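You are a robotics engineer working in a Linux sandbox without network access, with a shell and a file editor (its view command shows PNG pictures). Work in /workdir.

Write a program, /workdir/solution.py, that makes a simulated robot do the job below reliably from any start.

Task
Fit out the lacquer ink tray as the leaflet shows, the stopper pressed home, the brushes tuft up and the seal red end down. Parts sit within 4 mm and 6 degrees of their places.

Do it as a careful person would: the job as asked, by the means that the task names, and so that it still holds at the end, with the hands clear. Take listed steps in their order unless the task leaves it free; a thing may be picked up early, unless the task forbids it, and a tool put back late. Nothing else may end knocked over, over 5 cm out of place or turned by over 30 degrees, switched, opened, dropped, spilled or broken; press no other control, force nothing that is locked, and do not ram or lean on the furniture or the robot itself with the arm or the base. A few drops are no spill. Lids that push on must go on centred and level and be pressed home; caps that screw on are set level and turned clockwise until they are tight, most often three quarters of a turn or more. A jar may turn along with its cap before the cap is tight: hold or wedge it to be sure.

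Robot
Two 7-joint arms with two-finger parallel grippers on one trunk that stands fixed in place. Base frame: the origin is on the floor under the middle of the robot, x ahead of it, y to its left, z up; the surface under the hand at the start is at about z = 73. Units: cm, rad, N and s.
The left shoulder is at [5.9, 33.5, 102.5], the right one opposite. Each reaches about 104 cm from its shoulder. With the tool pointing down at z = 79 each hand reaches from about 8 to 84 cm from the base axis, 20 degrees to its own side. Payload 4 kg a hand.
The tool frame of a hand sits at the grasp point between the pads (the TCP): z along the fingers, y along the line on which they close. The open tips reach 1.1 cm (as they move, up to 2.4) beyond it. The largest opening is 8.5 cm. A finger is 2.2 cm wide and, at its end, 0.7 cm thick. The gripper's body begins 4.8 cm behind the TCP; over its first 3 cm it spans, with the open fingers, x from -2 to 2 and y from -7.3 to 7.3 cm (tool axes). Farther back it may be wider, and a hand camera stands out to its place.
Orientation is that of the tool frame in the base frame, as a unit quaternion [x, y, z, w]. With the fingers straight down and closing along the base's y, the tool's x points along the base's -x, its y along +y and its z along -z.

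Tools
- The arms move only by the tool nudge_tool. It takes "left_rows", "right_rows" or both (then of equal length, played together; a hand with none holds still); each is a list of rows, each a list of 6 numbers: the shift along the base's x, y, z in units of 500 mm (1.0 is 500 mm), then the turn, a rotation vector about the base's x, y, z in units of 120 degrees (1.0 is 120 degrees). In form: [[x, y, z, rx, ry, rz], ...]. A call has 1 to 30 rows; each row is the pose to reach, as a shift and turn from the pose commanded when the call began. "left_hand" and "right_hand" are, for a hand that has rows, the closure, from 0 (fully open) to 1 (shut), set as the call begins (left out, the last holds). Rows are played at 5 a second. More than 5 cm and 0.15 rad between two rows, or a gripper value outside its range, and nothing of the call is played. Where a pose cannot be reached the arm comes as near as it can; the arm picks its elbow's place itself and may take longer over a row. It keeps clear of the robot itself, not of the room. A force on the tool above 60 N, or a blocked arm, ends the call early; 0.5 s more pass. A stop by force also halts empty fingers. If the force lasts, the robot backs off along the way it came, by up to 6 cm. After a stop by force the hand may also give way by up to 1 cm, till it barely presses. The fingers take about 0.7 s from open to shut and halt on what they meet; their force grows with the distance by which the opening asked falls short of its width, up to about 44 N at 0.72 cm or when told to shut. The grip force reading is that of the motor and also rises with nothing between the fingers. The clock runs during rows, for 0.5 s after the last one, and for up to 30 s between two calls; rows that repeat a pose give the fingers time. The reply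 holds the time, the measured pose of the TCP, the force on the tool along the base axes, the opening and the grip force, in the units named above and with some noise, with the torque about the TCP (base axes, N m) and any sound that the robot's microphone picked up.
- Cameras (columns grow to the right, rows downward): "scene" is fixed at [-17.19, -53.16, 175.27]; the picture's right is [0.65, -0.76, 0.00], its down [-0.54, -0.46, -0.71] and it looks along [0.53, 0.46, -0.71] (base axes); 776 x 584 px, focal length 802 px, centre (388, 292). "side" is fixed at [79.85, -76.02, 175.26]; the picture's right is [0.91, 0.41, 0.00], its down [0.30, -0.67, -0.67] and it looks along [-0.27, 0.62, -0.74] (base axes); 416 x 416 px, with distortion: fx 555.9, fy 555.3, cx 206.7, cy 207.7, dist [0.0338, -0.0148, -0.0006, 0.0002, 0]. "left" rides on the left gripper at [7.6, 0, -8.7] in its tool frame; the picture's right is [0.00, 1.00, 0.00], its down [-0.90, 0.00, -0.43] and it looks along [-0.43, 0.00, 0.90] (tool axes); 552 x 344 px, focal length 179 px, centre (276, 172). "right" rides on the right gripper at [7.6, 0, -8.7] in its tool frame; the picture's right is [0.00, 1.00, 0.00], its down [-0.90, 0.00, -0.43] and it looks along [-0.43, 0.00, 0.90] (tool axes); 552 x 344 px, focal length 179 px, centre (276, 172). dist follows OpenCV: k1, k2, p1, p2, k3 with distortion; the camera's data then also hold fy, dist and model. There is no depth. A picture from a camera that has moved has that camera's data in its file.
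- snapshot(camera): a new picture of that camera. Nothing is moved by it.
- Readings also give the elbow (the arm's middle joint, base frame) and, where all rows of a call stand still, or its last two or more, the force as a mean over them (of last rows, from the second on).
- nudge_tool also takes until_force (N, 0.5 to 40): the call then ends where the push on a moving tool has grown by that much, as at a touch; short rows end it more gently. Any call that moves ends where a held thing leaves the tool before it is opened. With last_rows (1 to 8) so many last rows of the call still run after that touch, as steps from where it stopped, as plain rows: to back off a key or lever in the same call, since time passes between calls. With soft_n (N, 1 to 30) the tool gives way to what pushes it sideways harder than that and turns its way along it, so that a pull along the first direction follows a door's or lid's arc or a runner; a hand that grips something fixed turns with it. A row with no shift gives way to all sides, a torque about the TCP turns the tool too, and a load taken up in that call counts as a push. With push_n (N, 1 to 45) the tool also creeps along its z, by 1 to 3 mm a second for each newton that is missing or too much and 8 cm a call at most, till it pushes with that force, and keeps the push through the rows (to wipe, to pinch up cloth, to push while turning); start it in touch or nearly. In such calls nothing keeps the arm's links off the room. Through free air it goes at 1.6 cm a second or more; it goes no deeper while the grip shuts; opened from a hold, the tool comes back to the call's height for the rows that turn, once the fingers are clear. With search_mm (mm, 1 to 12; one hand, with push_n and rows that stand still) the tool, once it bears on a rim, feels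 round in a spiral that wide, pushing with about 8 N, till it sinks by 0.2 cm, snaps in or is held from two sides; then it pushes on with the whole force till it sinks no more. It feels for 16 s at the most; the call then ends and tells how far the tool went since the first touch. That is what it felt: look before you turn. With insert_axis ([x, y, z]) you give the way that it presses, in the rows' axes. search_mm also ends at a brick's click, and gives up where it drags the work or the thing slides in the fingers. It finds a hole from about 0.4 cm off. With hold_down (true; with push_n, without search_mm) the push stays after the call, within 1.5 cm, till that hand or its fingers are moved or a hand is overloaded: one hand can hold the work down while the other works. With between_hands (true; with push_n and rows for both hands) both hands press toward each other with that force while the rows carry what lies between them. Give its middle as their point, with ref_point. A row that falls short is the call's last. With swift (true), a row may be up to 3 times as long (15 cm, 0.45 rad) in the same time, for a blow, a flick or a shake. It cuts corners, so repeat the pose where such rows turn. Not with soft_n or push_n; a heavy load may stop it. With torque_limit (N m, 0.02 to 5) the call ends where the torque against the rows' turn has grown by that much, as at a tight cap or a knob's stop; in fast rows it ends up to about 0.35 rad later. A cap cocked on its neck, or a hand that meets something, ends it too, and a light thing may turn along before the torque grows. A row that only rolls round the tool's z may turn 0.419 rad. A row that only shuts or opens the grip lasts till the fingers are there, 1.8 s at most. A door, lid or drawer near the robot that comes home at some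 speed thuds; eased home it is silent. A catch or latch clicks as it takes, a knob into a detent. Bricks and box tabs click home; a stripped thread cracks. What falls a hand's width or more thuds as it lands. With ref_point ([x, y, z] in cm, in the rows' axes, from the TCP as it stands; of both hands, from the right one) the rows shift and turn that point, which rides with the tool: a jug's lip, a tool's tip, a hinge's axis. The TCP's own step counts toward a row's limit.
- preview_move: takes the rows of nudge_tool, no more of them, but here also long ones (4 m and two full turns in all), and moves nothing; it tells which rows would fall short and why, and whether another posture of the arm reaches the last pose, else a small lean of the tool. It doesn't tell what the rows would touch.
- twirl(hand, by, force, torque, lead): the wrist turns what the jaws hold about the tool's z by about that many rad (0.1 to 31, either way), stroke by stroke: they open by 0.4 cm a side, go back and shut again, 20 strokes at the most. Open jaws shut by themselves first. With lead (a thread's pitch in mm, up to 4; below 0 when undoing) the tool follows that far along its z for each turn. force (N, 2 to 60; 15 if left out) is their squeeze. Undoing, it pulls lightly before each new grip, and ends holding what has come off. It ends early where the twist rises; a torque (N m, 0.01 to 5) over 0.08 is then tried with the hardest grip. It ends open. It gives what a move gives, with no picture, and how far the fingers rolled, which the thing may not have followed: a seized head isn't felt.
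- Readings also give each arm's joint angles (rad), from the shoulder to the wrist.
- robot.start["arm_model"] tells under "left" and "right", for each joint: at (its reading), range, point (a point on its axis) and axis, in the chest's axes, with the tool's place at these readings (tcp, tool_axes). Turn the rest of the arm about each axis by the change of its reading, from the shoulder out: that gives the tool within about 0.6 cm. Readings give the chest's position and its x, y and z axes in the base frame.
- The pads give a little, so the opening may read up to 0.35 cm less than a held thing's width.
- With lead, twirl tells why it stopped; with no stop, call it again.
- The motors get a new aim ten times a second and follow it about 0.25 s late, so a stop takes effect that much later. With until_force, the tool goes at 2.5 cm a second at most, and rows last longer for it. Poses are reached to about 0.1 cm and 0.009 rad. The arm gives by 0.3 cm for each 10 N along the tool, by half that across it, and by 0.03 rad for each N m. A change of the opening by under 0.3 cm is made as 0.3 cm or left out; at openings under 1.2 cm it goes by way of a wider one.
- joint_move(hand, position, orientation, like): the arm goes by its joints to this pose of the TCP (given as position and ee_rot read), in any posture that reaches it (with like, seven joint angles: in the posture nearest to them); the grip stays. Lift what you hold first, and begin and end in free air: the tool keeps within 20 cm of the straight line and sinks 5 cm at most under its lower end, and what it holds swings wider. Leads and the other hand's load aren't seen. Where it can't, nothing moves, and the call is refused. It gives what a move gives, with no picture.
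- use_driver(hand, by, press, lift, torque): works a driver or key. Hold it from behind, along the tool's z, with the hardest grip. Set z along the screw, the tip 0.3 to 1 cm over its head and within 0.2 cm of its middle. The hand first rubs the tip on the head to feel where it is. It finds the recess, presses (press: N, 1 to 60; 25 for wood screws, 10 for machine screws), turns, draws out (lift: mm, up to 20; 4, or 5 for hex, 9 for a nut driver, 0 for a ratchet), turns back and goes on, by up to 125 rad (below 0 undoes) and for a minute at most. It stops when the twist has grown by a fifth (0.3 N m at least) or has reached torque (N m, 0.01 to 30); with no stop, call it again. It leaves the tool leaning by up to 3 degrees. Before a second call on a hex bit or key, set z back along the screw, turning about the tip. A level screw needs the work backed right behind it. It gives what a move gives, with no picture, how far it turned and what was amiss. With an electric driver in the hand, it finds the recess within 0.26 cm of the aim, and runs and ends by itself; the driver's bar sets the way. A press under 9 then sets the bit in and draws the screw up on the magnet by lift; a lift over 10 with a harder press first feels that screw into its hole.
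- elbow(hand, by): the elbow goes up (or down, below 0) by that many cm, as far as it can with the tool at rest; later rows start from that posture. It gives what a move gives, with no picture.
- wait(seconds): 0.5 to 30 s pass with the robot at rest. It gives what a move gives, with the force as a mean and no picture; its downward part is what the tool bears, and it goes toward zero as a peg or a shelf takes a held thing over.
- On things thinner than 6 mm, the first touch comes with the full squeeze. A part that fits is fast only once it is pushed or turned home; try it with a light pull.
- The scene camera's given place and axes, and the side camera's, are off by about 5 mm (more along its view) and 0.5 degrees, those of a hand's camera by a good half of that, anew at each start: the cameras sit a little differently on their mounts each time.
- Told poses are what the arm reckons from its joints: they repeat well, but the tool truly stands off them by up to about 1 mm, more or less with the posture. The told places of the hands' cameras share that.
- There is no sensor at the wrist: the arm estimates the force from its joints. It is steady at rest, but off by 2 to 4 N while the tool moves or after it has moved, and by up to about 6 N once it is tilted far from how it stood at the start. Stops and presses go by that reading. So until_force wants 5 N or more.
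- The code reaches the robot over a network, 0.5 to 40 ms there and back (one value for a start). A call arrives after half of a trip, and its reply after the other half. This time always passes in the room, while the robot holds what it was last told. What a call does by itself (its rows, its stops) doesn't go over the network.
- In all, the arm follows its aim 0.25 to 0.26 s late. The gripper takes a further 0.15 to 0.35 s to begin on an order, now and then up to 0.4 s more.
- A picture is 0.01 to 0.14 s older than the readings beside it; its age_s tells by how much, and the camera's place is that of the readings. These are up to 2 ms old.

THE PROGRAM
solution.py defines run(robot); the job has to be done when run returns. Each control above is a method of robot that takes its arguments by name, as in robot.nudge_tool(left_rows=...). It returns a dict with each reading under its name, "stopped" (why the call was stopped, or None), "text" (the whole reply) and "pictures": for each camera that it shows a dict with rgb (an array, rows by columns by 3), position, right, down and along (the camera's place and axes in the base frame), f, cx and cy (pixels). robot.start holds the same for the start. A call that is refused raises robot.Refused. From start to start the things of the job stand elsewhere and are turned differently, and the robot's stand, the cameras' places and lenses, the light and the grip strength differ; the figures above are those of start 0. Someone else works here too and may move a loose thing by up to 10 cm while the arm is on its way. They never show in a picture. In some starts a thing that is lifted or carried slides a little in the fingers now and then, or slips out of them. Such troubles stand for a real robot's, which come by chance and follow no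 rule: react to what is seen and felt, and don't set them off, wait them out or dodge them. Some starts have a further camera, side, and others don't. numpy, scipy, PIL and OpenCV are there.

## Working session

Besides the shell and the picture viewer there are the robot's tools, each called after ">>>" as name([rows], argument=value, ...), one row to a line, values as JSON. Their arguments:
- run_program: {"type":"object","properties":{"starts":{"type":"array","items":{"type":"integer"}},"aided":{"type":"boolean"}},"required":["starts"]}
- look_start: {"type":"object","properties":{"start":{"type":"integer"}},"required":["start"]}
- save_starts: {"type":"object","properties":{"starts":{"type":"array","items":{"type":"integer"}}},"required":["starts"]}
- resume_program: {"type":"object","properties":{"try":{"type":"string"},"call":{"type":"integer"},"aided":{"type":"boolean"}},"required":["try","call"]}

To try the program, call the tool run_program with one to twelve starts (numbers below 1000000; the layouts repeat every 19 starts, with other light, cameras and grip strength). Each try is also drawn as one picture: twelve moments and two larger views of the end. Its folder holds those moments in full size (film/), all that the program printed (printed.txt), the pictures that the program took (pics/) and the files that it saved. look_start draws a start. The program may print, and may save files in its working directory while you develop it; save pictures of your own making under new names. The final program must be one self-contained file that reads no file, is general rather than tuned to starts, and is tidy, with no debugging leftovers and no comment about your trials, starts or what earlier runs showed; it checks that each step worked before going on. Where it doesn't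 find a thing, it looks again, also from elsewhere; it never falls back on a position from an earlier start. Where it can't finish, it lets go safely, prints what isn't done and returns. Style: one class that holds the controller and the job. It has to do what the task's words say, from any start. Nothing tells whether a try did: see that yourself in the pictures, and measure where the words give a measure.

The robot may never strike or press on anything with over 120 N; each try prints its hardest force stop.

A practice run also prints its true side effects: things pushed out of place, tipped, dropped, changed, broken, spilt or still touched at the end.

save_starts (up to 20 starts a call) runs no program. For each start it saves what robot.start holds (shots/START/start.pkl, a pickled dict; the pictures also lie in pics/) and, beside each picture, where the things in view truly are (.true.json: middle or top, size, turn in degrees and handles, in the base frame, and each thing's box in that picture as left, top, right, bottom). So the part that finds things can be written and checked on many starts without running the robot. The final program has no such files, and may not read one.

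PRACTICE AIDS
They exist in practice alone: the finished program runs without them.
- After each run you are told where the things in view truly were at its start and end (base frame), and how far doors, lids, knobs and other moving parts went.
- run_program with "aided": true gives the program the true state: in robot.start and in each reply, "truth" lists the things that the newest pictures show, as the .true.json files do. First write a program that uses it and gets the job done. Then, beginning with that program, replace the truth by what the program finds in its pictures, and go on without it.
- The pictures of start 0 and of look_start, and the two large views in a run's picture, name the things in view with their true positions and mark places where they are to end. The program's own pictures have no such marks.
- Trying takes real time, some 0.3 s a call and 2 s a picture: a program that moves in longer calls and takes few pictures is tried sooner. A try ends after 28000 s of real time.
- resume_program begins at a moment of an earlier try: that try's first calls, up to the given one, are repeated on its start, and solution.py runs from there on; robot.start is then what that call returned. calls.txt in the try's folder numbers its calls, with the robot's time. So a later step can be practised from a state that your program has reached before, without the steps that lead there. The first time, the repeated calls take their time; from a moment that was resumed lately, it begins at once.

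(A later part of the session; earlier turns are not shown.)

```bash
cd /workdir && cat hooks.py replay.py ed.py py lg.sh evs.sh; ls runs | tail -20
```

```text
# ======================================================================= development only
import pickle, sys, time, traceback
np.set_printoptions(precision=2, suppress=True, linewidth=250)
_NAME = {'purple inkstone': 'inkstone', 'ink stick rest': 'rest', 'vermilion ink stick': 'ink stick', 'copper water dropper': 'dropper',
         'seal paste pot': 'pot', 'blue porcelain lid': 'lid', 'walnut brush stand': 'stand', 'bamboo writing brush': 'bamboo brush',
         'black writing brush': 'black brush', 'red writing brush': 'red brush', 'green stone seal': 'seal', 'brass stopper': 'stopper',
         'lacquer ink tray': 'tray'}
_Q = []
_quality = quality
def quality(totals, trust=0.0):
    _Q.append(_quality(totals, trust)); return _Q[-1]
class TimeUp(Exception): pass
DROPS, RESUME = [], None
class DevJob(InkTrayJob):
    def __init__(s, robot):
        s.logf = open('log.txt', 'w'); s.fuse = None; s.rng = np.random.default_rng(int(abs(robot.start['left_position'][0] * 1000))); s.states = []; s.truth = {}; s.events = []; s.name = ''; s.verbose = False; s.given_up = set()
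        class Tap:
            def __getattr__(_, k): return getattr(robot, k)
            def snapshot(_, camera): s.snap = robot.snapshot(camera=camera); return s.snap
        if RESUME:
            Tap.start = {**robot.start, 'pictures': {h: robot.snapshot(camera=h)['pictures'][h] for h in SIDE}}
        super().__init__(Tap())
    def survey(s):
        if not RESUME: return super().survey()
        import base64; st = pickle.loads(base64.b64decode(RESUME))
        s.poses, s.done, s.cameras, s.board_colours, s.hand = st['poses'], set(st['done']), st['cameras'], st['colours'], st['hand']
        s.since = dict.fromkeys(s.poses, 0); s.missing = st['more']['missing']; s.lay_board(st['board']); STEPS[:] = st['steps']; s.look()
    def shove(s, n):
        s.ev('shove', n); s.verbose = True
        try: super().shove(n)
        finally: s.verbose = False
    def p(s, *a): print('%5.0f' % s.reading['t'], *a, file=s.logf, flush=True)
    def ev(s, *a): s.p('!!', *a); s.events.append('%.0f ' % s.reading['t'] + ' '.join(map(str, a)))
    def q(s): r = np.array(_Q); _Q.clear(); return r
    def err(s, n):
        t = s.truth.get(n)
        if t is None or n not in s.poses: return ''
        part, pose = s.parts[n], s.poses[n]; per = 360 / len(part.symmetries)
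        dy = (np.degrees(np.arctan2(pose[1, 0], pose[0, 0])) - t['yaw'] + per / 2) % per - per / 2 if per > 20 else 0
        return 'err %s yaw %.1f tilt %.1f/%d' % (carry(pose, part.middle) - t['centre'], dy, np.degrees(np.arccos(np.clip(pose[2, 2], -1, 1))), t['tilt'])
    def command(s, control, **k):
        if s.reading['t'] > LIMIT: raise TimeUp
        try: super().command(control, **k)
        finally:
            r, h = s.reading, s.hand; sound = [x for x in r if 'sound' in x or 'heard' in x]
            if r['stopped'] or sound or s.verbose or k.get('until_force', 9.0) != 9.0 or control != 'nudge_tool':
                s.p('    ', control[:5], h[0], {a: b for a, b in k.items() if a in ('until_force', 'push_n')}, np.array(r[h + '_position']), 'F', r[h + '_force'], 'T', r[h + '_ft_torque'], 'gap', r[h + '_finger_gap'], r[h + '_finger_force'],
                    (r['stopped'] or '').split('): ')[-1][:45], [(x, r[x]) for x in sound])
                if sound and 'snap' not in str(r[sound[0]]): s.ev('sound', r[sound[0]])
            extra = [l for l in r['text'].split('\n') if l and l.split(':')[0] not in r and not l.startswith('stopped')]
            if extra: s.p('     text', ' | '.join(extra)[:200])
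    def look(s, hand=None):
        v = super().look(hand); hand = v.hand
        for t in s.snap.get('truth') or []: s.truth[_NAME.get(t['name'], t['name'])] = t
        s.states.append(dict(tag=sys._getframe(1).f_code.co_name, name=s.name, hand=hand, tool=v.tool, gap=v.gap, number=v.number, t=s.reading['t'],
                             poses=dict(s.poses), since=dict(s.since), done=list(s.done), more=dict(missing=set(s.missing), staged=set(s.staged)), cameras=dict(s.cameras), board=s.board, colours=dict(s.board_colours),
                             held=s.held, hold=s.hold, grasp=s.grasp, width=s.width, truth=dict(s.truth), joints=s.reading[hand + '_joint angles'],
                             lens={k: x for k, x in s.snap['pictures'][hand].items() if k != 'rgb'}))
        s.p('  look', v.number, s.states[-1]['tag'], hand[0]); _Q.clear()
        return v
    def travel(s, goal, gap=None):
        super().travel(goal, gap); d = difference(s.tool(), goal); a, c = postures(s.hand, goal)
        s.p('    travel', s.hand[0], goal[:3, 3], goal[:3, 2], 'miss', d[:3], np.round(d[3:] * 1000), 'q', np.array(s.reading[s.hand + '_joint angles']), a[4:], 'c %.1f' % c)
    def sweep_to(s, goal, gap=None):
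        t = s.reading['t']; r = super().sweep_to(goal, gap)
        if not r: s.ev('no sweep', s.name, 'held' * bool(s.held), 'moved' * (t != s.reading['t'])); s.p('    from', s.tool()[:3, 3], s.tool()[:3, 2], s.reading[s.hand + '_joint angles'], 'to', goal[:3, 3], goal[:3, 2])
        return r
    def trim(s, goal, slack):
        s.trims = [difference(s.tool(), goal)]; super().trim(goal, slack)
        s.p('    trim %.2f' % slack, len(s.trims) - 1, ' '.join('%d' % x for x in np.round(s.trims[-1] * [100, 100, 100, 1000, 1000, 1000])))
    def correct_camera(s, views):
        c = s.cameras[s.hand]; super().correct_camera(views); s.p('cal', s.hand, difference(np.eye(4), inverse(c) @ s.cameras[s.hand]) * [1, 1, 1, 57, 57, 57], s.err('tray'))
    def find(s, n, views, area, count=10):
        pose, fit = super().find(n, views, area, count)
        if count < 10: _Q.clear(); quality(fit); return pose, fit
        old = s.poses.get(n); s.poses[n] = pose; s.p('find', n, len(views), 'q %.2f m %.0f' % (quality(fit), merit(fit)), s.err(n)); _Q.clear()
        if old is None: del s.poses[n]
        else: s.poses[n] = old
        return pose, fit
    def track(s, n):
        r = super().track(n); s.p('  track', n, r, s.q(), s.err(n)); return r
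    def search(s, n, k): s.ev('search', n, k); super().search(n, k)
    def pass_over(s, n):
        s.ev('pass', n); s.verbose = True
        try: super().pass_over(n)
        finally: s.verbose = False
    def set_down(s, places): s.ev('set down', s.held); super().set_down(places)
    def resolve(s, n, trust=0.0):
        r = super().resolve(n, trust); s.p('  resolve', n, r, s.err(n)); t = s.truth.get(n); part = s.parts[n]
        if t and t['tilt'] < 45 and part.twins:
            c = [s.poses[n] @ w for w in (np.eye(4), *part.twins)]
            k = int(np.argmin([min(np.linalg.norm(difference(p @ y, turn('z', t['yaw']))[3:]) for y in part.symmetries) for p in c]))
            if np.linalg.norm(difference(c[0], c[k])[3:]) > 0.08: s.ev('twin wrong', n, bool(r), round(np.degrees(np.linalg.norm(difference(c[0], c[k])[3:]))))
        return r
    def play(s, poses, gap=None, **o):
        if s.held and s.fuse is not None and 'until_force' not in o and gap is None:
            if s.fuse < len(poses):
                k, n = s.fuse, s.held; s.fuse = None; DROPS.remove(n)
                if k: super().play(poses[:k])
                s.ev('DROP', n, s.tool()[:3, 3]); s.held = None; s.missing.add(n)
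                super().play((list(poses[k:]) + [poses[-1]] * 3)[:3], s.width + 2.0)
                raise RuntimeError('dropped on purpose')
            s.fuse -= len(poses)
        return super().play(poses, gap, **o)
    def release(s, gap): s.fuse = None; super().release(gap)
    def take(s, n, plan):
        s.fuse = int(s.rng.integers(7, 22)) if n in DROPS else None
        s.p('take', n, plan.hand, 'cost %.1f' % plan.cost, 'lean %.0f' % angle(plan.tool[:3, 2], np.array([0, 0, -1.])), 'gap', plan.gap, 'skew' * int(plan.skew[1, 1] < 1), 'grasp', plan.grasp[:3, 3], plan.grasp[:3, 2], s.err(n))
        super().take(n, plan); s.p('  held', s.gap(), s.reading[s.hand + '_finger_force'], s.reading[s.hand + '_force'])
    def sight_load(s, view, touched=False):
        g = s.grasp; super().sight_load(view, touched); pads = shift(z=fingertip(s.width) - .8); d = difference(pads, s.hold @ inverse(g) @ pads)
        s.p('  load', s.q(), d[:3], np.degrees(d[3:]), s.err(s.held))
        if not np.allclose(s.grasp, g, atol=0.003): s.ev('slid', s.held, d[:3], np.round(np.degrees(d[4]), 1))
    def sight_seat(s, n, view):
        old = s.seat(n)
        try: seat = super().sight_seat(n, view)
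        finally: q = s.q()
        d = difference(old, seat); s.p('  seat', q, d[:3], np.degrees(d[3:]), s.err(s.parts[n].host)); return seat
    def glide(s, goal, pace=1.5, **k):
        r = super().glide(goal, pace, **k)
        if sys._getframe(1).f_code.co_name == 'trim': s.trims.append(difference(s.tool(), goal))
        if s.held and 'until_force' in k and sys._getframe(1).f_code.co_name == 'insert':
            h = (s.poses[s.held] - s.seat(s.held))[:3, 3]; s.p('  sunk to', h); s.probes += 1
        return r
    def insert(s, n):
        s.probes = 0
        try: return super().insert(n)
        finally:
            if s.probes > 1: s.ev('probes', n, s.probes)
    def press(s, n):
        s.verbose = True
        try: super().press(n)
        finally: s.verbose = False
    def seated(s, n, view):
        r = super().seated(n, view); s.p('  seated', n, r, s.q(), 'misfit %.2f' % s.misfit(n, s.poses[n], s.seat(n)), s.err(n))
        if not r: s.ev('unseated', n)
        return r
    def attempt(s, n):
        s.p('=== attempt', n); s.tries += 1
        if s.tries > TRIES: raise StopIteration
        try: return super().attempt(n)
        except RuntimeError as e: s.ev('FAIL', n, str(e)[:60]); raise
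    def fit(s, n):
        s.name = n; s.tries = 0
        if n in s.given_up: return
        try: super().fit(n)
        except (RuntimeError, StopIteration): s.ev('GAVE UP', n); s.given_up.add(n)
def run(robot):
    job = DevJob(robot)
    try: job.run()
    except TimeUp: job.ev('TIME UP')
    except Exception: job.ev(traceback.format_exc()[-500:])
    finally:
        pickle.dump(job.states, open('states.pkl', 'wb')); open('events.txt', 'w').write('\n'.join(job.events) + '\n'); print(len(job.events), 'events, t', job.reading['t'], 'cpu', round(time.process_time()))
from dev import *
class Run:
    def __init__(s,name):
        s.name=name; s.dir='/workdir/runs/'+name; s.S=pickle.load(open(s.dir+'/states.pkl','rb'))
        s.files=[f for f in sorted(glob.glob(s.dir+'/pics/*.png'),key=lambda f:int(os.path.basename(f).split('_')[0])) if not os.path.basename(f).startswith('000')]
        s.blind=len(s.files)!=len(s.S); s.cache={}
        s.survey=[st['number'] for k,st in enumerate(s.S[:-1]) if k<24 and (st['tag'] in('overlook','survey') and not st['name'] or st['tag']=='correct_camera' and s.S[k+1]['tag']!='correct_camera')]
    def rgb(s,k): return cv2.imread(s.files[k])[...,::-1]
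    def view(s,k,cameras=None):
        st=s.S[k]
        if k not in s.cache:
            rgb=s.rgb(k); v=view_of(dict(st['lens'],rgb=rgb)); v.rgb=rgb; v.hand,v.gap,v.tool,v.number=st['hand'],st['gap'],st['tool'],k; s.cache[k]=v
            if len(s.cache)>40: del s.cache[next(x for x in s.cache if x not in s.survey)]
        v=s.cache[k]; v.pose=v.tool@(cameras or s.S[-1]['cameras'])[v.hand]; return v
    def job(s,k,cls=None):
        """The job as it stood just after look k."""
        st=s.S[k]; j=(cls or InkTrayJob).__new__(cls or InkTrayJob); j.parts=KIT; j.cameras=dict(st['cameras']); j.board_colours=dict(st['colours'])
        j.poses,j.since,j.done,j.missing=dict(st['poses']),dict(st['since']),set(st['done']),set(); j.staged=set(); j.count=k+1; j.handicaps=dict.fromkeys(SIDE,0.0)
        j.hand,j.held,j.hold,j.grasp,j.width=st['hand'],st['held'],st['hold'],st['grasp'],st['width']
        j.reading={}
        for h in SIDE:
            last=[x for x in s.S[:k+1] if x['hand']==h][-1]
            j.reading.update({h+'_position':last['tool'][:3,3],h+'_ee_rot':Rotation.from_matrix(last['tool'][:3,:3]).as_quat(),h+'_finger_gap':last['gap'],h+'_joint angles':last['joints']})
        j.lay_board(st['board']); j.survey_views=[s.view(x) for x in s.survey if x<=k and not s.blind]
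        j.views=[s.view(x) for x in [x for x in range(k+1) if not s.S[x]['held'] and not s.blind][-10:]]
        for a,b in st.get('more',{}).items(): setattr(j,a,b)
        return j
    def index(s,name=None,tag=None): return [k for k,st in enumerate(s.S) if name in (None,st['name']) and tag in (None,st['tag'])]
KIT=kit()
def err(pose,n,t):
    if t is None: return ''
    part=KIT[n]; per=360/len(part.symmetries)
    dy=(np.degrees(np.arctan2(pose[1,0],pose[0,0]))-t['yaw']+per/2)%per-per/2 if per>20 else 0
    return '%s y%.1f t%.1f/%d'%(carry(pose,part.middle)-t['centre'],dy,np.degrees(np.arccos(np.clip(pose[2,2],-1,1))),t['tilt'])
def sheet(ims,out='/workdir/v/a.png',cols=4,labels=None): mont(ims,out,cols=cols,scale=1,labels=labels)
def runs(pat): return [Run(os.path.basename(d)) for d in sorted(glob.glob('/workdir/runs/'+pat))]
def crop(v,c,r,size=200,items=(),gain=.75):
    p,d=project(v,np.array([c],float)); p=p[0]; h=max(r*179/d[0],10); f=size/2/h
    M=np.array([[f,0,size/2-p[0]*f],[0,f,size/2-p[1]*f]])
    im=cv2.warpAffine(np.ascontiguousarray(v.rgb[...,::-1]),M,(size,size),flags=cv2.INTER_CUBIC); im=(255*(im/255.)**gain).astype(np.uint8)
    for (model,pose),col in zip(items,[(0,255,0),(255,0,255),(255,255,0),(0,0,255)]*9):
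        q=project(v,carry(pose,model.edges.points[outline(model,pose,v.pose[:3,3])]))[0]@M[:,:2].T+M[:,2]
        for x in q[(abs(q)<5000).all(1)]: cv2.circle(im,(int(round(x[0])),int(round(x[1]))),1,col,-1)
    return im
def fixed_twin(pose,n,t):
    c=[pose@w for w in (np.eye(4),*KIT[n].twins)]
    return min(c,key=lambda p:np.linalg.norm(difference(p,turn('z',t['yaw']))[3:]))
def rectify(v,pose,xs,ys,z,s=24):
    g=np.stack(np.meshgrid(np.arange(*xs,1/s),np.arange(ys[1],ys[0],-1/s),[z]),-1)[:,:,0]
    return sample(np.ascontiguousarray(v.rgb[...,::-1]),project(v,g,pose)[0],cv2.INTER_CUBIC)
def truepose(n,t,az=90):
    p=turn('z',t['yaw']+az)@turn('x',t['tilt'] if t['tilt']>2 else 0)@turn('z',-az)
    return shift(*(np.array(t['centre'])-carry(p,KIT[n].middle)))@p
def surveyed(r,upto):
    k=r.survey[-1]; j=r.job(k); P=r.S[k+1]['poses']; T=r.S[k+1]['truth']; j.poses={'tray':P['tray']}; j.cameras=r.S[k+1]['cameras']; j.lay_board(P['tray'])
    for n in list(KIT)[1:list(KIT).index(upto)]: j.poses[n]=P[n]; j.since[n]=0
    return j,T
"""Edits on the sources: put(name, text) replaces a function or method, sub(old, new) replaces text."""
import glob,re
def _files(): return sorted(glob.glob('/workdir/src/*.py'))
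def sub(old,new,files=None):
    hits=[f for f in files or _files() if old in open(f).read()]
    assert len(hits)==1 and open(hits[0]).read().count(old)==1,(old,hits)
    s=open(hits[0]).read(); open(hits[0],'w').write(s.replace(old,new))
def put(name,text,method=False):
    ind='    ' if method else ''
    pat=re.compile(r'^(?:%s@.*\n)?%sdef %s\(.*\n(?:(?:%s    .*)?\n)*'%(ind,ind,name,ind),re.M)
    hits=[(f,m) for f in _files() if ('f_job' in f)==method for m in pat.finditer(open(f).read())]
    assert len(hits)==1,(name,len(hits))
    f,m=hits[0]; s=open(f).read(); old=m.group(0); tail=old[len(old.rstrip('\n')):]
    open(f,'w').write(s[:m.start()]+(text.strip('\n')+tail if text.strip() else '')+s[m.end():])
def meth(name,text): put(name,text,True)
#!/bin/bash
cd /workdir; PYTHONPATH=/workdir:$PYTHONPATH exec python "$@"
#!/bin/bash
# lg.sh run from to [grep -v pattern]
awk -v a=$2 -v b=$3 '$1>=a && $1<=b' /workdir/runs/$1/log.txt | grep -v -E "${4:-travel|look }" | sed -E 's/ +/ /g; s/\[ /[/g; s/the force on the tool changed by as much as a/FORCE/; s/ \[\]$//; s/\{.until_force.: ([0-9]+).0\}/u\1/; s/ T \[[^]]*\]//' | cut -c1-${W:-150}
#!/bin/bash
for d in /workdir/runs/$1; do echo "== $(basename $d) $(tail -n2 $d/printed.txt | head -1 | cut -c1-80)"; grep -v -E "slid|no sweep|sound|search .* 0$|on purpose" $d/events.txt | sed -E 's/ +/ /g; s/the fingers cannot take it where it lies/NOTAKE/; s/(DROP [a-z ]*) \[.*/\1/; s/ (brush|divider)//g; s/the .* is not to be found/LOST/; s/it slipped from the fingers/SLIP/' | cut -c1-70 | paste -sd'|'; done
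022_start107
022_start108
022_start109
023_start107
024_start110
024_start111
024_start112
024_start113
024_start114
024_start115
025_start116
025_start117
025_start118
025_start119
025_start120
025_start121
025_start122
025_start123
025_start124
025_start125
```

```bash
cd /workdir && cat src/b_models.py src/c_vision.py
```

```text
# ------------------------------------------------------------------------------------- models
# The tray's frame has its origin on the board under the tray's middle, x to the right and y away
# from the robot. A part's frame has its origin under the part's middle.

TABLE_HEIGHT, BOARD, FLOOR, WALL, CONTENTS = 73.0, 0.9, 0.6, 2.0, 3.2
SLOT_X, SLOT_Y = -2.4, 2.5
HOLE_DEPTH = 2.7

# How each material looks beside the board: its brightness, redness and yellowness (all logarithmic),
# and the spreads of its brightness, saturation and hue.
COLOURS = {
    "other": (0.0, 0.1, 0.1, 0.9, 0.35, 0.3),
    "board": (0.0, 0.14, 0.19, 0.22, 0.04, 0.016),
    "table": (0.5, 0.09, 0.21, 0.25, 0.06, 0.018),
    "paper": (0.5, 0.01, 0.0, 0.4, 0.08, 0.05),
    "gripper": (-0.65, 0.01, -0.01, 0.6, 0.07, 0.08),
    "lacquer": (-1.0, 0.11, 0.01, 0.45, 0.16, 0.08),
    "red lacquer": (-0.46, 0.87, 0.09, 0.3, 0.2, 0.05),
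    "beech": (0.0, 0.26, 0.39, 0.28, 0.06, 0.02),
    "paulownia": (0.18, 0.1, 0.215, 0.36, 0.06, 0.022),
    "stone": (-0.45, 0.14, -0.09, 0.45, 0.04, 0.055),
    "wood": (0.1, 0.25, 0.36, 0.5, 0.075, 0.022),
    "white": (0.38, 0.001, 0.015, 0.42, 0.05, 0.05),
    "paste": (-0.59, 1.0, 0.04, 0.25, 0.12, 0.05),
    "cobalt": (-0.25, -0.22, -0.45, 0.25, 0.13, 0.05),
    "copper": (-0.11, 0.49, 0.38, 0.42, 0.15, 0.045),
    "hole": (-1.6, 0.3, 0.15, 0.35, 0.17, 0.12),
    "brass": (-0.18, 0.22, 0.72, 0.45, 0.22, 0.05),
    "vermilion": (-0.25, 0.84, 0.25, 0.35, 0.2, 0.11),
    "walnut": (-0.45, 0.25, 0.19, 0.38, 0.11, 0.04),
    "ebony": (-0.8, 0.12, 0.135, 0.4, 0.13, 0.045),
    "horn": (-0.85, 0.1, 0.1, 0.45, 0.1, 0.05),
    "jade": (0.05, -0.21, 0.24, 0.28, 0.05, 0.055),
    "bamboo": (0.05, 0.2, 0.47, 0.25, 0.06, 0.022),
}
MATERIALS = list(COLOURS)
# Backgrounds that can pass for a material when they are in shadow or mirror the room.
LOOK_ALIKES = {"paulownia": ["table", "paper"], "ebony": ["board", "lacquer", "walnut"],
               "horn": ["board", "lacquer", "walnut"]}
BOARD_COLOUR = -1.15, 0.26, 0.25
RACK_BASE = block(17.0, 3.0, (0.0, 0.4), "beech", (23.0, 14.0))
# The strokes of the two gold characters on the ink stick, each from one x and y to another.
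INSCRIPTION = [(0.03, 1.8, 0.03, 0.4), (-0.45, 1.5, 0.57, 1.5), (-0.65, 1.08, 0.7, 1.08),
               (-0.38, 1.72, -0.6, 1.33), (-0.05, 0.98, -0.63, 0.5), (0.1, 0.98, 0.68, 0.5),
               (0.03, -0.62, 0.03, -1.9), (-0.48, -0.62, -0.48, -1.0), (0.52, -0.62, 0.52, -1.0),
               (-0.48, -0.62, 0.52, -0.62), (-0.48, -0.98, 0.52, -0.98), (-0.52, -1.15, 0.55, -1.15),
               (-0.65, -1.33, 0.68, -1.33), (-0.6, -1.53, 0.63, -1.53), (-0.52, -1.72, 0.55, -1.72),
               (-0.65, -1.92, 0.68, -1.92)]
# The floor of the inkstone's well is dark along its walls.
WELL_SHADE = [(-2.2, 2.6, -2.2, 4.6), (-2.2, 4.6, 2.2, 4.6), (2.2, 4.6, 2.2, 2.6)]
CLUTTER = box((-80.0, -40.0), (-16.0, 44.0), (0.0, 7.0), "other")
FINGER_SHADE = box((-1.1, 1.1), (-0.7, 0.7), (-6.0, 2.3), "gripper")
# The edges of the open gripper that show best in its camera, in the tool's frame.
GRIPPER_OUTLINE = wire_model([(-0.87, 4.2, 0.98, -0.88, 4.18, -2.16), (-0.93, 4.22, -2.6, -1.02, 4.28, -2.66),
                              (1.2, 4.35, -0.22, 1.18, 4.37, -2.54), (1.23, 4.84, 0.2, 1.25, 4.84, -2.4),
                              (1.22, 4.52, -2.74, 1.17, 4.89, -2.71), (0.82, 5.52, -1.33, 0.8, 5.54, -2.31),
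                              (0.82, 5.98, -3.18, 0.82, 6.51, -3.38), (1.33, 7.24, -4.39, 1.36, 6.97, -6.3),
                              (1.68, 3.02, -4.83, 1.73, 2.24, -5.75), (0.82, 1.84, -5.08, 0.86, 2.15, -5.32),
                              (1.08, 0.69, -4.89, 1.09, 1.23, -4.88)])


def tray_solids():
    """The floor, the walls, and the linings that have the slots for the dividers."""
    height, slot = (FLOOR, WALL - 0.05), 0.35
    solids = [box((-9.3, 9.3), (-9.5, 9.5), (0.0, FLOOR), "lacquer"),
              box((-8.6, 8.6), (-8.8, 8.8), (0.1, FLOOR + 0.002), "red lacquer")]
    solids += [box(xs, (-9.5, 9.5), height, "lacquer") for xs in ((-9.3, -8.9), (8.5, 9.3))]
    solids += [box((-9.3, 9.3), ys, height, "lacquer") for ys in ((-9.5, -9.1), (9.1, 9.5))]
    solids.append(box((4.1, 4.5), (-8.7, 8.7), height, "lacquer"))
    for ys in ((-9.2, -8.7), (8.7, 9.2)):
        solids += [box(xs, ys, height, "lacquer") for xs in ((-8.5, SLOT_X - slot), (SLOT_X + slot, 8.5))]
    for xs in ((-9.0, -8.5), (3.7, 4.2)):
        solids += [box(xs, ys, height, "lacquer") for ys in ((-9.2, SLOT_Y - slot), (SLOT_Y + slot, 9.2))]
    return solids


def fixture_solids():
    """The board's rack, cleats and stopper block."""
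    solids = [block(17.0, 3.0, (0.0, 3.2), "beech", (23.0, 14.0)),
              block(1.8, 1.8, (0.0, 1.2), "beech", (-27.6, 15.0))]
    solids += [block(4.0, 0.6, (0.0, 0.8), "beech", (-17.0, y)) for y in (8.5, 13.5)]
    solids += [block(2.4, 0.4, (0.0, 0.5), "beech", (x * reach, y + side))
               for y, reach in ((14.0, 4.5), (18.0, 7.1)) for x in (-1, 1) for side in (-0.55, 0.55)]
    return solids


def ground_solids():
    """The board, the table, and the room that the leaflet takes."""
    return [box((-33.0, 33.0), (-12.0, 20.0), (-BOARD, 0.0), "board"),
            box((-80.0, 39.0), (-16.0, 44.0), (-4.0, -BOARD), "table"),
            wedge((-21.0, 21.0), [(22.1, -BOARD), (41.5, -BOARD), (38.0, 25.6), (37.2, 25.6)], "paper")]


def gripper_solids(gap):
    """The gripper and the wrist in the tool's frame; the two pads come first."""
    tip, half = fingertip(gap), gap / 2
    outline = [(-1.1, tip - 3.75), (1.1, tip - 3.75), (1.1, tip - 0.4), (0.7, tip), (-0.7, tip), (-1.1, tip - 0.4)]
    knuckle = (5.9 + 0.16 * gap, -5.8 - 0.3 * gap)
    finger = [prism(*([(x, y, z) for x, z in outline] for y in (half + 0.7, half)), "gripper"),
              box((-0.8, 0.8), (half + 0.7, half + 1.3), (tip - 4.2, tip - 0.6), "gripper"),
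              wedge((-1.4, 1.4), [(half + 0.1, tip - 4.9), (half + 3.0, tip - 4.9), (half + 2.9, tip - 3.7),
                                  (half + 1.2, tip - 2.9), (half + 0.1, tip - 3.7)], "gripper"),
              wedge((-1.95, 1.95), [(0.6, -9.0), (knuckle[0], knuckle[1] - 1.0), (knuckle[0], knuckle[1] + 0.5),
                                    (half + 2.9, tip - 4.2), (half + 0.1, tip - 3.9), (0.6, -5.5)], "gripper")]
    pairs = zip(finger, placed(turn("z", 180), finger))
    return [solid for pair in pairs for solid in pair] + [
        prism([(-3.1, -4.2, -9.5), (3.1, -4.2, -9.5), (3.1, 4.2, -9.5), (-3.1, 4.2, -9.5)],
              [(-2.0, -3.2, -4.8), (2.0, -3.2, -4.8), (2.0, 3.2, -4.8), (-2.0, 3.2, -4.8)], "gripper"),
        drum(3.9, (-24.0, -9.5), "gripper"), drum(5.2, (-37.0, -24.0), "gripper"),
        box((3.7, 9.5), (-1.3, 1.3), (-11.8, -7.7), "gripper"),
        box((3.0, 7.4), (-4.6, 4.6), (-16.0, -13.5), "gripper"),
        box((-5.6, -3.1), (-1.5, 1.5), (-11.3, -7.8), "gripper")]


def fingertip(gap):
    """How far the fingers reach beyond the tool's point at this opening."""
    return np.sqrt(5.71 ** 2 - (gap / 2 - 0.49) ** 2) - 3.2


def pinch(width, xs, zs, frame=np.eye(4), span=(-30.0, 30.0), passing=False):
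    """Two sides of a part that the pads can take, closing along the frame's y.

    They bear on the rectangle of xs and zs, and must themselves stay within the span of z.
    A passing hold serves only to offer the part to the other hand.
    """
    return SimpleNamespace(width=width, xs=xs, zs=zs, frame=frame, span=span, passing=passing)


def mark(strokes, blur, reach, profile, colour):
    """The telltale for a pattern of strokes on a part's top, which shows as a change toward this colour.

    The profile gives the height of that top at some values of y.
    """
    xs, ys = np.meshgrid(*(np.linspace(-half, half, 2 * round(1.5 * half / blur) + 1) for half in reach))
    points = np.dstack([xs, ys, np.interp(ys, list(profile), list(profile.values()))])
    ink = np.vstack([np.linspace(stroke[:2], stroke[2:], 30) for stroke in strokes])
    distances = np.linalg.norm(points[..., None, :2] - ink, axis=-1).min(-1)
    pattern = np.exp(-(distances / blur) ** 2 / 2)
    return functools.partial(mark_score, SimpleNamespace(points=points, pattern=pattern, colour=np.array(colour)))


def kit():
    """The tray and its parts, in the order in which they are looked for.

    A part has its seat in the frame of its host and goes in by its depth, with some play; a tall one stands in a
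    hole. It is in its guides once less than snug is left of that way, and the fingers may leave it the last
    allowance. It is the same after 1 / turns of a full turn, and can lie in any of its attitudes, the usual one
    first. It is easily taken for its twins; its telltale scores each of them, and is seen best from its aspects.
    The fingers should take it near its balance point, the more so the greater its heft.
    """
    def part(solids, host, seat, depth, turns, pinches, attitudes=(), twins=(), aspects=((0, 0, 1), (0, 0, -1)),
             telltale=None, heft=0.15, balance=None, play=0.08, spacing=0.3):
        model = model_of(solids, spacing)
        centre = model.middle if balance is None else np.array([0.0, 0.0, balance])
        return SimpleNamespace(
            **vars(model), host=host, seat=seat, depth=depth, allowance=min(depth - 0.5, 0.9),
            tall=depth > 2.0, snug=depth - 0.65 if depth > 2.0 else min(0.45, 0.55 * depth), play=play,
            pinches=pinches, heft=heft, balance=centre,
            symmetries=np.array([turn("z", 360 * k / turns) for k in range(turns)]), attitudes=attitudes or [erect],
            twins=[shift(*centre) @ twin @ shift(*-centre) for twin in twins], aspects=unit(np.array(aspects, float)),
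            telltale=telltale or functools.partial(shape_score, model))

    def divider(length, notch_at, bridge, seat, turns):
        solids = [box((-length / 2, notch_at - 0.36), (-0.29, 0.29), (0.0, 1.4), "paulownia"),
                  box((notch_at + 0.36, length / 2), (-0.29, 0.29), (0.0, 1.4), "paulownia"),
                  block(0.74, 0.58, bridge, "paulownia", (notch_at, 0.0))]
        notch = functools.partial(notch_score, model_of(solids, 0.3), np.array([notch_at, 0.0, 1.4 - np.mean(bridge)]))
        pinches = [pinch(0.6, (-length / 2, length / 2), (0.0, 1.4))]
        pinches += [pinch(1.4, (x, x), (-0.29, 0.29), shift(z=0.7) @ turn("x", 90), passing=True) for x in (-4.6, 4.6)]
        return part(solids, "tray", seat, 1.4, turns, pinches, [erect, turn("x", 90)],
                    flips[1:2] if turns == 2 else flips, around[::2], notch, heft=0.3)

    def dish(floor, inner, zs, material, seat_x, turns, **more):
        walls = [box(xs, (-5.28, 5.28), zs, material) for xs in ((-2.77, -inner[0]), (inner[0], 2.77))]
        walls += [box((-inner[0], inner[0]), ys, zs, material) for ys in ((-5.28, -inner[1]), (inner[1], 5.28))]
        return part([floor, *walls], "tray", shift(seat_x, -3.25, FLOOR), 1.4, turns,
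                    [pinch(5.58, (-5.28, 5.28), (0.0, zs[1]), across)], spacing=0.4, **more)

    def brush(radius, ferrule, belly, length, material, seat_y):
        solids = [drum((radius - 0.1, radius), (0.0, 0.1), material), drum(radius, (0.1, ferrule), material),
                  drum(radius, (ferrule, ferrule + 1.5), "horn"), drum(radius, (ferrule + 1.5, belly), "white"),
                  drum((radius, 0.08), (belly, length), "white")]
        return part(solids, "stand", shift(0, seat_y, 3.6 - HOLE_DEPTH), HOLE_DEPTH, 24,
                    [pinch(2 * radius, (0.0, 0.0), (0.0, ferrule), span=(0.0, ferrule))], [erect, turn("y", 90)],
                    aspects=around, balance=6.0, spacing=0.45)

    erect, across, flips = np.eye(4), turn("z", 90), [turn(axis, 180) for axis in "zxy"]
    around = [(0, 1, 0), (1, 0, 0), (0, -1, 0), (-1, 0, 0)]
    basin = wedge((-2.2, 2.2), [(-4.7, 0.0), (4.7, 0.0), (4.7, 1.3), (1.7, 2.2), (-4.7, 2.2)], "stone")
    well = mark(WELL_SHADE, 0.9, (1.9, 4.3), {1.7: 2.2, 4.7: 1.3}, (-1, 0, 0))
    inscription = mark(INSCRIPTION, 0.08, (0.9, 2.3), {0.0: 1.49}, (1, -0.33, 0.33))
    spout = placed(shift(1.66, 0.0, 2.22) @ turn("y", 40), [drum((0.22, 0.17), (0.0, 1.38), "copper")])
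    holes = [block(1.7, 1.7, (3.59, 3.603), "hole", (0.0, -6.3))]
    holes += [drum(radius, (3.59, 3.603), "hole", (0.0, y)) for radius, y in ((0.63, 6.3), (0.53, 2.1), (0.43, -2.1))]
    return {
        "tray": part(tray_solids(), None, None, 0.0, 1, [], spacing=0.7),
        "stand": part([block(3.76, 17.0, (0.0, 3.6), "walnut"), *holes], "tray", shift(6.5, 0, FLOOR), 1.4, 1,
                      [pinch(3.8, (-8.5, 8.5), (0.0, 3.6), across)], twins=flips[:1], heft=0.5, spacing=0.4),
        "inkstone": dish(basin, (2.2, 4.7), (0.0, 2.48), "stone", 0.8, 1, twins=flips[:1], telltale=well, heft=1.2),
        "rest": dish(block(5.54, 10.56, (0.0, 1.9), "wood"), (1.25, 4.37), (1.9, 2.38), "wood", -5.6, 2, heft=0.5),
        "pot": part([drum(2.6, (0.1, 1.4), "white"), drum(2.3, (0.0, 0.1), "white"), drum(2.1, (1.3, 1.403), "paste"),
                     *hoop(2.1, 2.6, (1.4, 2.47), "white")], "tray", shift(-5.6, 5.75, FLOOR), 1.4, 24,
                    [pinch(5.2, (0.0, 0.0), (0.1, 2.47))], heft=0.5, play=0.3),
        "lid": part([drum((1.9, 2.05), (0.0, 0.5), "white"), drum(2.6, (0.5, 0.8), "cobalt"),
                     drum((2.6, 0.73), (0.8, 1.28), "cobalt"), drum(0.73, (1.28, 2.5), "white")],
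                    "pot", shift(z=1.97), 0.5, 24, [pinch(1.48, (0.0, 0.0), (1.3, 2.5), span=(1.35, 30.0))], heft=0.5),
        "dropper": part([drum(2.5, (0.0, 2.15), "copper"), drum((2.45, 0.8), (2.15, 2.5), "copper"),
                         drum(0.8, (2.5, 3.5), "copper"), drum(0.4, (3.49, 3.503), "hole"), *spout],
                        "tray", shift(0.8, 5.75, FLOOR), 1.4, 1,
                        [pinch(1.56, (0.0, 0.0), (2.5, 3.5), turn("z", yaw), (2.6, 30.0)) for yaw in (-22.5, 22.5)],
                        twins=[turn("z", yaw) for yaw in range(2, 360, 2)], aspects=[(-1, 0, 2)],
                        telltale=functools.partial(shape_score, model_of(spout, 0.12)),
                        heft=0.5, balance=2.0, play=0.4, spacing=0.25),
        "seal": part([block(1.58, 1.58, (0.003, 6.2), "jade"), block(1.5, 1.5, (0.0, 0.03), "paste")],
                     "stand", shift(0, -6.3, 3.6 - HOLE_DEPTH), HOLE_DEPTH, 4, [pinch(1.6, (-0.8, 0.8), (0.0, 6.2))],
                     [erect, turn("y", 90)], flips[1:2], spacing=0.25),
        "ink stick": part([block(2.18, 8.38, (0.0, 1.49), "vermilion")], "rest", shift(z=1.9), 0.5, 1,
                          [pinch(2.2, (-4.19, 4.19), (0.0, 1.49), across),
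                           pinch(1.5, (-4.19, 4.19), (-1.09, 1.09), shift(z=0.745) @ across @ turn("x", 90))],
                          [erect, turn("y", 90), turn("x", 90)], flips, [(0, 0, 1)], inscription, heft=0.3),
        "bamboo brush": brush(0.6, 13.5, 16.7, 19.1, "bamboo", 6.3),
        "black brush": brush(0.5, 12.4, 14.9, 17.4, "ebony", 2.1),
        "red brush": brush(0.4, 11.45, 13.85, 15.7, "vermilion", -2.1),
        "long divider": divider(17.98, SLOT_Y, (0.7, 1.4), shift(SLOT_X, 0, FLOOR) @ turn("z", 90), 1),
        "short divider": divider(12.78, 0.0, (0.0, 0.7), shift(SLOT_X, SLOT_Y, FLOOR), 2),
        "stopper": part([drum((0.28, 0.35), (0.0, 0.12), "brass"), drum(0.35, (0.12, 0.8), "brass"),
                         drum(0.75, (0.8, 1.02), "brass"), drum((0.38, 0.65), (1.02, 1.55), "brass"),
                         drum(0.65, (1.55, 2.38), "brass")], "dropper", shift(z=2.7), 0.8, 24,
                        [pinch(1.3, (0.0, 0.0), (1.55, 2.3), span=(1.05, 30.0)),
                         pinch(2.38, (0.0, 0.0), (0.0, 0.0), shift(z=1.19) @ turn("x", 90)),
                         pinch(1.5, (0.0, 0.0), (0.9, 0.9), span=(-30.0, 1.9))],
                        [turn("y", -94), erect, flips[1]], aspects=around, balance=1.7, spacing=0.14),
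    }


# ------------------------------------------------------------------------------------- seeing

DARK, EDGE_NOISE, EDGE_CONTRAST = 0.12, 0.06, 0.07
SEEN, GLIMPSED, CLEAR = 0.35, 0.25, 3.0


def view_of(picture):
    """A picture with its camera, its colours and the strength of its edges in each direction."""
    pose = shift(*picture["position"])
    pose[:3, :3] = Rotation.from_matrix(np.array([picture[key] for key in ("right", "down", "along")]).T).as_matrix()
    image = cv2.GaussianBlur(np.float32(picture["rgb"]) / 255, (0, 0), 0.6)
    colours = cv2.transform(np.log(cv2.GaussianBlur(image, (0, 0), 0.6) + 0.04),
                            np.array([[1 / 3, 1 / 3, 1 / 3], [1, -1, 0], [0, 1, -1]]))
    x, y = (cv2.Sobel(np.log(image + DARK), -1, k, 1 - k) / 8 for k in (1, 0))
    return SimpleNamespace(pose=pose, focal=picture["f"], shape=image.shape[:2],
                           centre=np.array([picture["cx"], picture["cy"]]) - 0.5, image=image, colours=colours,
                           tensor=np.dstack([(x * x).sum(2), (y * y).sum(2), (x * y).sum(2)]), features=None, layers={})


def project(view, points, pose=np.eye(4)):
    """The pixels of these points, and their depths."""
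    local = carry(np.float32(inverse(view.pose) @ pose), np.float32(points))
    depth = np.maximum(local[..., 2], 0.05)
    return view.centre + view.focal * local[..., :2] / depth[..., None], depth


def render(view, solids):
    """The depth and the material that the view would show, at half its resolution."""
    size = np.array(view.shape[::-1]) // 2
    depth, material = np.full(size[::-1], 999.0, np.float32), np.zeros(size[::-1], np.uint8)
    for solid in solids:
        pixels, depths = project(view, solid.corners)
        low = np.clip(np.floor(pixels.min(0) / 2), 0, size).astype(int)
        high = np.clip(np.ceil(pixels.max(0) / 2) + 1, 0, size).astype(int)
        if depths.max() < 0.1 or (high <= low).any():
            continue
        window = np.s_[low[1]:high[1], low[0]:high[0]]
        rows, columns = 2 * np.mgrid[window] + 0.5
        rays = np.stack([columns - view.centre[0], rows - view.centre[1], np.full(rows.shape, view.focal)], -1)
        reach = strike(solid, view.pose[:3, 3], rays.reshape(-1, 3) @ view.pose[:3, :3].T / view.focal)[0]
        nearer = reach.reshape(rows.shape) < depth[window]
        depth[window][nearer] = reach[nearer.ravel()]
        material[window][nearer] = MATERIALS.index(solid.material)
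    return depth, material


def sample(image, pixels, blend=cv2.INTER_LINEAR):
    """The picture's values between its pixels."""
    flat = pixels.reshape(-1, pixels.shape[-2], 2).astype(np.float32)
    values = cv2.remap(image, flat, None, blend, borderMode=cv2.BORDER_REPLICATE)
    return values.reshape(pixels.shape[:-1] + image.shape[2:])


def outline(model, pose, eye):
    """Which of the model's edge points show from this place as a border, a fold or a change of colour."""
    eye, points = carry(inverse(pose), eye), model.edges.points
    if not model.solids:
        return np.ones(len(points), bool)
    rays = points - eye
    distance = np.linalg.norm(rays, axis=1)
    across = unit(np.cross(rays, model.edges.along))
    rays = unit(np.vstack([rays, rays + 0.012 * across, rays - 0.012 * across]))
    reach, normal, material = np.full(len(rays), 1e3), np.zeros_like(rays), np.zeros(len(rays), int)
    for solid in model.solids:
        met, face = strike(solid, eye, rays)
        nearer = met < reach
        reach[nearer], normal[nearer] = met[nearer], solid.normals[face[nearer]]
        material[nearer] = MATERIALS.index(solid.material)
    reach, normal, material = (np.split(values, 3) for values in (reach, normal, material))
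    border = (np.maximum(*reach[1:]) > distance + 0.4) & (abs(reach[1] - reach[2]) > 0.4)
    fold = ((normal[1] * normal[2]).sum(1) < 0.8) & (reach[1] < 1e3)
    return (reach[0] > distance - 0.05) & (border | fold | (material[1] != material[2]))


def unhidden(cover, pixels, depths):
    """Whether the points lie in the picture and before all else that it shows."""
    return depths < sample(cover, pixels / 2 - 0.25, cv2.INTER_NEAREST)


def edge_terms(sight, model, pose, reach):
    """Looks across each edge of the model for the edge in the picture.

    Returns rows of: the edge point, how its pixel moves with it, the way to the edge found and its weight.
    """
    view = sight.view
    shown = outline(model, pose, view.pose[:3, 3])
    points, along = carry(pose, model.edges.points[shown]), model.edges.along[shown] @ pose[:3, :3].T
    pixels, depths = project(view, points)
    free = unhidden(sight.cover, pixels, depths)
    if not free.any():
        return np.zeros((0, 8))
    points, pixels, depths = points[free], pixels[free], depths[free]
    run = (project(view, points + 0.01 * along[free])[0] - pixels) * 100 * model.edges.length[shown][free, None]
    tangent = unit(run)
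    normal = tangent[:, ::-1] * (1, -1)
    offsets = np.arange(-reach - 1, reach + 1.1, 0.5)
    lines = pixels[:, None] + offsets[:, None] * normal[:, None]
    profile = sum(sample(view.image, lines + side * tangent[:, None]) for side in (-1, 0, 1)) / 3
    slope = np.linalg.norm(profile[:, 2:] - profile[:, :-2], axis=2)
    before, here, after = slope[:, :-2], slope[:, 1:-1], slope[:, 2:]
    contrast = here / (profile[:, 2:-2].mean(2) + DARK) * (here >= before) * (here > after)
    pick = np.arange(len(points)), (np.sqrt(contrast) * np.exp(-(offsets[2:-2] / reach) ** 2)).argmax(1)
    way = offsets[2:-2][pick[1]] + 0.25 * (after - before)[pick] / np.maximum((2 * here - before - after)[pick], 1e-6)
    weight = contrast[pick] ** 2 / (contrast[pick] ** 2 + EDGE_NOISE ** 2)
    weight = weight * np.minimum(np.linalg.norm(run, axis=1) / 3, 1.0)
    lean = ((pixels - view.centre) * normal).sum(1, keepdims=True) / view.focal
    gradient = np.c_[normal, -lean] @ view.pose[:3, :3].T * (view.focal / depths[:, None])
    return np.c_[points, gradient, np.clip(way, -reach, reach), weight]


def robust_step(matrix, offsets, weights, stiffness, strain, scale):
    """The step that explains the offsets, outliers aside, against springs to the expected pose."""
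    step = np.zeros(matrix.shape[1])
    for _ in range(4):
        weight = weights / (1 + ((offsets - matrix @ step) / scale) ** 2) ** 2
        information = matrix.T @ (matrix * weight[:, None]) + stiffness
        step = np.linalg.solve(information, matrix.T @ (weight * offsets) - stiffness @ strain)
    return step


def springs(spread, axes=np.eye(3)):
    """The stiffness for a pose known to within these spreads (cm and degrees) along these axes."""
    frame = np.kron(np.eye(2), axes)
    return frame @ np.diag((np.asarray(spread, float) * np.repeat([1.0, np.pi / 180], 3)) ** -2) @ frame.T


def align(sights, model, pose, stiffness, reaches=(4, 3, 2, 2), expected=None, about=None):
    """The pose at which the model's edges lie on those of the pictures."""
    expected = pose if expected is None else expected
    middle = shift(*(model.middle if about is None else about))
    for reach in reaches:
        terms = np.vstack([edge_terms(sight, model, pose, reach) for sight in sights])
        centre = (pose @ middle)[:3, 3]
        strain = difference(expected @ middle, pose @ middle)
        levers = np.c_[terms[:, 3:6], np.cross(terms[:, :3] - centre, terms[:, 3:6])]
        pose = stepped(pose, robust_step(levers, terms[:, 6], terms[:, 7], stiffness, strain, reach / 2), centre)
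    return pose
```

```bash
cd /workdir && ls runs/025_start122 runs/025_start122/pics | head -20; ls runs/025_start122/pics | wc -l; ./evs.sh '025*'; cat t_seated.py; free -m; nproc
```

```text
runs/025_start122:
calls.txt
events.txt
film.png
log.txt
printed.txt
solution.py
states.pkl
0
== 025_start116 The ink tray is fitted out.
138 probes long 2|342 set down stopper
== 025_start117 The ink tray is fitted out.
98 FAIL short SLIP|128 pass short|207 probes long 3|426 set down stopper|693 unseated red|796 unseated red|813 unseated red
== 025_start118 The ink tray is fitted out.
340 set down stopper|414 probes stopper 4|600 probes black 2
== 025_start119 Not done: stopper
137 probes long 2|336 set down stopper|339 FAIL stopper SLIP|423 shove stopper|423 FAIL stopper NOTAKE|447 shove stopper|447 FAIL stopper NOTAKE|470 shove stopper|470 FAIL stopper NOTAKE|492 shove stopper|492 FAIL stopper NOTAKE|515 shove stopper|515 FAIL stopper NOTAKE|537 shove stopper|537 FAIL stopper NOTAKE|562 shove stopper|562 FAIL stopper NOTAKE|580 GAVE UP stopper|779 probes black 4|857 FAIL seal SLIP|970 probes seal 12|970 FAIL seal it does not go in|972 set down seal
== 025_start120 The ink tray is fitted out.
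321 set down stopper|611 probes black 2
== 025_start121 

== 025_start122 The ink tray is fitted out.
140 FAIL long SLIP|325 FAIL dropper SLIP|400 FAIL lid the fingers did not close on it|441 FAIL lid SLIP|518 set down stopper|545 FAIL stopper SLIP|573 FAIL stopper the fingers met something on their way down|609 probes stopper 2|834 probes black 3|933 unseated dropper|940 twin wrong dropper False 104|950 twin wrong dropper False 146|966 FAIL dropper the arm does not get there|979 twin wrong dropper False 108|983 twin wrong dropper False 108|997 twin wrong dropper False 120|1008 twin wrong dropper False 122|1016 set down dropper|1063 FAIL dropper the arm does not get there|1064 set down dropper|1089 FAIL dropper the arm does not get there|1090 set down dropper
== 025_start123 

== 025_start124 The ink tray is fitted out.
156 FAIL inkstone SLIP|334 FAIL lid SLIP|490 FAIL ink stick SLIP
== 025_start125 The ink tray is fitted out.
330 set down stopper|578 unseated black
from replay import *
import sys
for R in [Run(os.path.basename(os.path.dirname(d))) for p in sys.argv[1].split() for d in sorted(glob.glob('/workdir/runs/'+p+'/states.pkl'))]:
  for k,s in enumerate(R.S):
    n=s['name']
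    if not n or s['held'] or s['tag'] not in('move','peek') or n not in s['truth']: continue
    j=R.job(k); part=KIT[n]
    if j.misfit(n,j.poses[n],j.seat(n))>4: continue
    v=R.view(k)
    try: seat=j.sight_seat(n,v)
    except RuntimeError: print(R.name,k,n,'host lost'); continue
    sights,floors=j.sights(n,[v]),(np.full(RELIEF_SHAPE,seat[2,3],np.float32),j.floors(n)[1])
    snug = polish(sights, part, seat, np.array([part.play, part.play, 0.001, 0.001, 0.001, 0.001]) / 2, rounds=6)
    loose=polish(sights,part,seat,leeway(part,0.4),floors)
    rivals=[align(sights,part,snug,springs([part.play,part.play,0.04,0.3,0.3,2.0]),(3,2,2)),align(sights,part,loose,springs([0.2]*3+[3]*3),(2,2))]
    T=[judge(sights,part,r) for r in rivals]; f=[quality(t) for t in T]; m=[j.misfit(n,r,seat) for r in rivals]
    tw,cl=likeliest(sights,part,rivals[0]); m.append(j.misfit(n,tw,seat)*cl)
    if f[0]<.35 or m[0]>.6 or m[2]>.6 or (f[1]>f[0]+.02 and m[1]>.8): print(R.name[2:],k,s['tag'],n,np.round(f,2),'mis',np.round(m,2),'size %.0f'%(T[0][1]+T[0][3]),'dmerit %.1f'%(merit(T[1])-merit(T[0])),err(rivals[0],n,s['truth'][n]),flush=True)
               total        used        free      shared  buff/cache   available
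Mem:            3984         345        3526          13         333        3639
Swap:              0           0           0
2ls: cannot access 'runs/025_start122/pics': No such file or directory
ls: cannot access 'runs/025_start122/pics': No such file or directory
grep: /workdir/runs/025_start121/events.txt: No such file or directory
grep: /workdir/runs/025_start123/events.txt: No such file or directory
```

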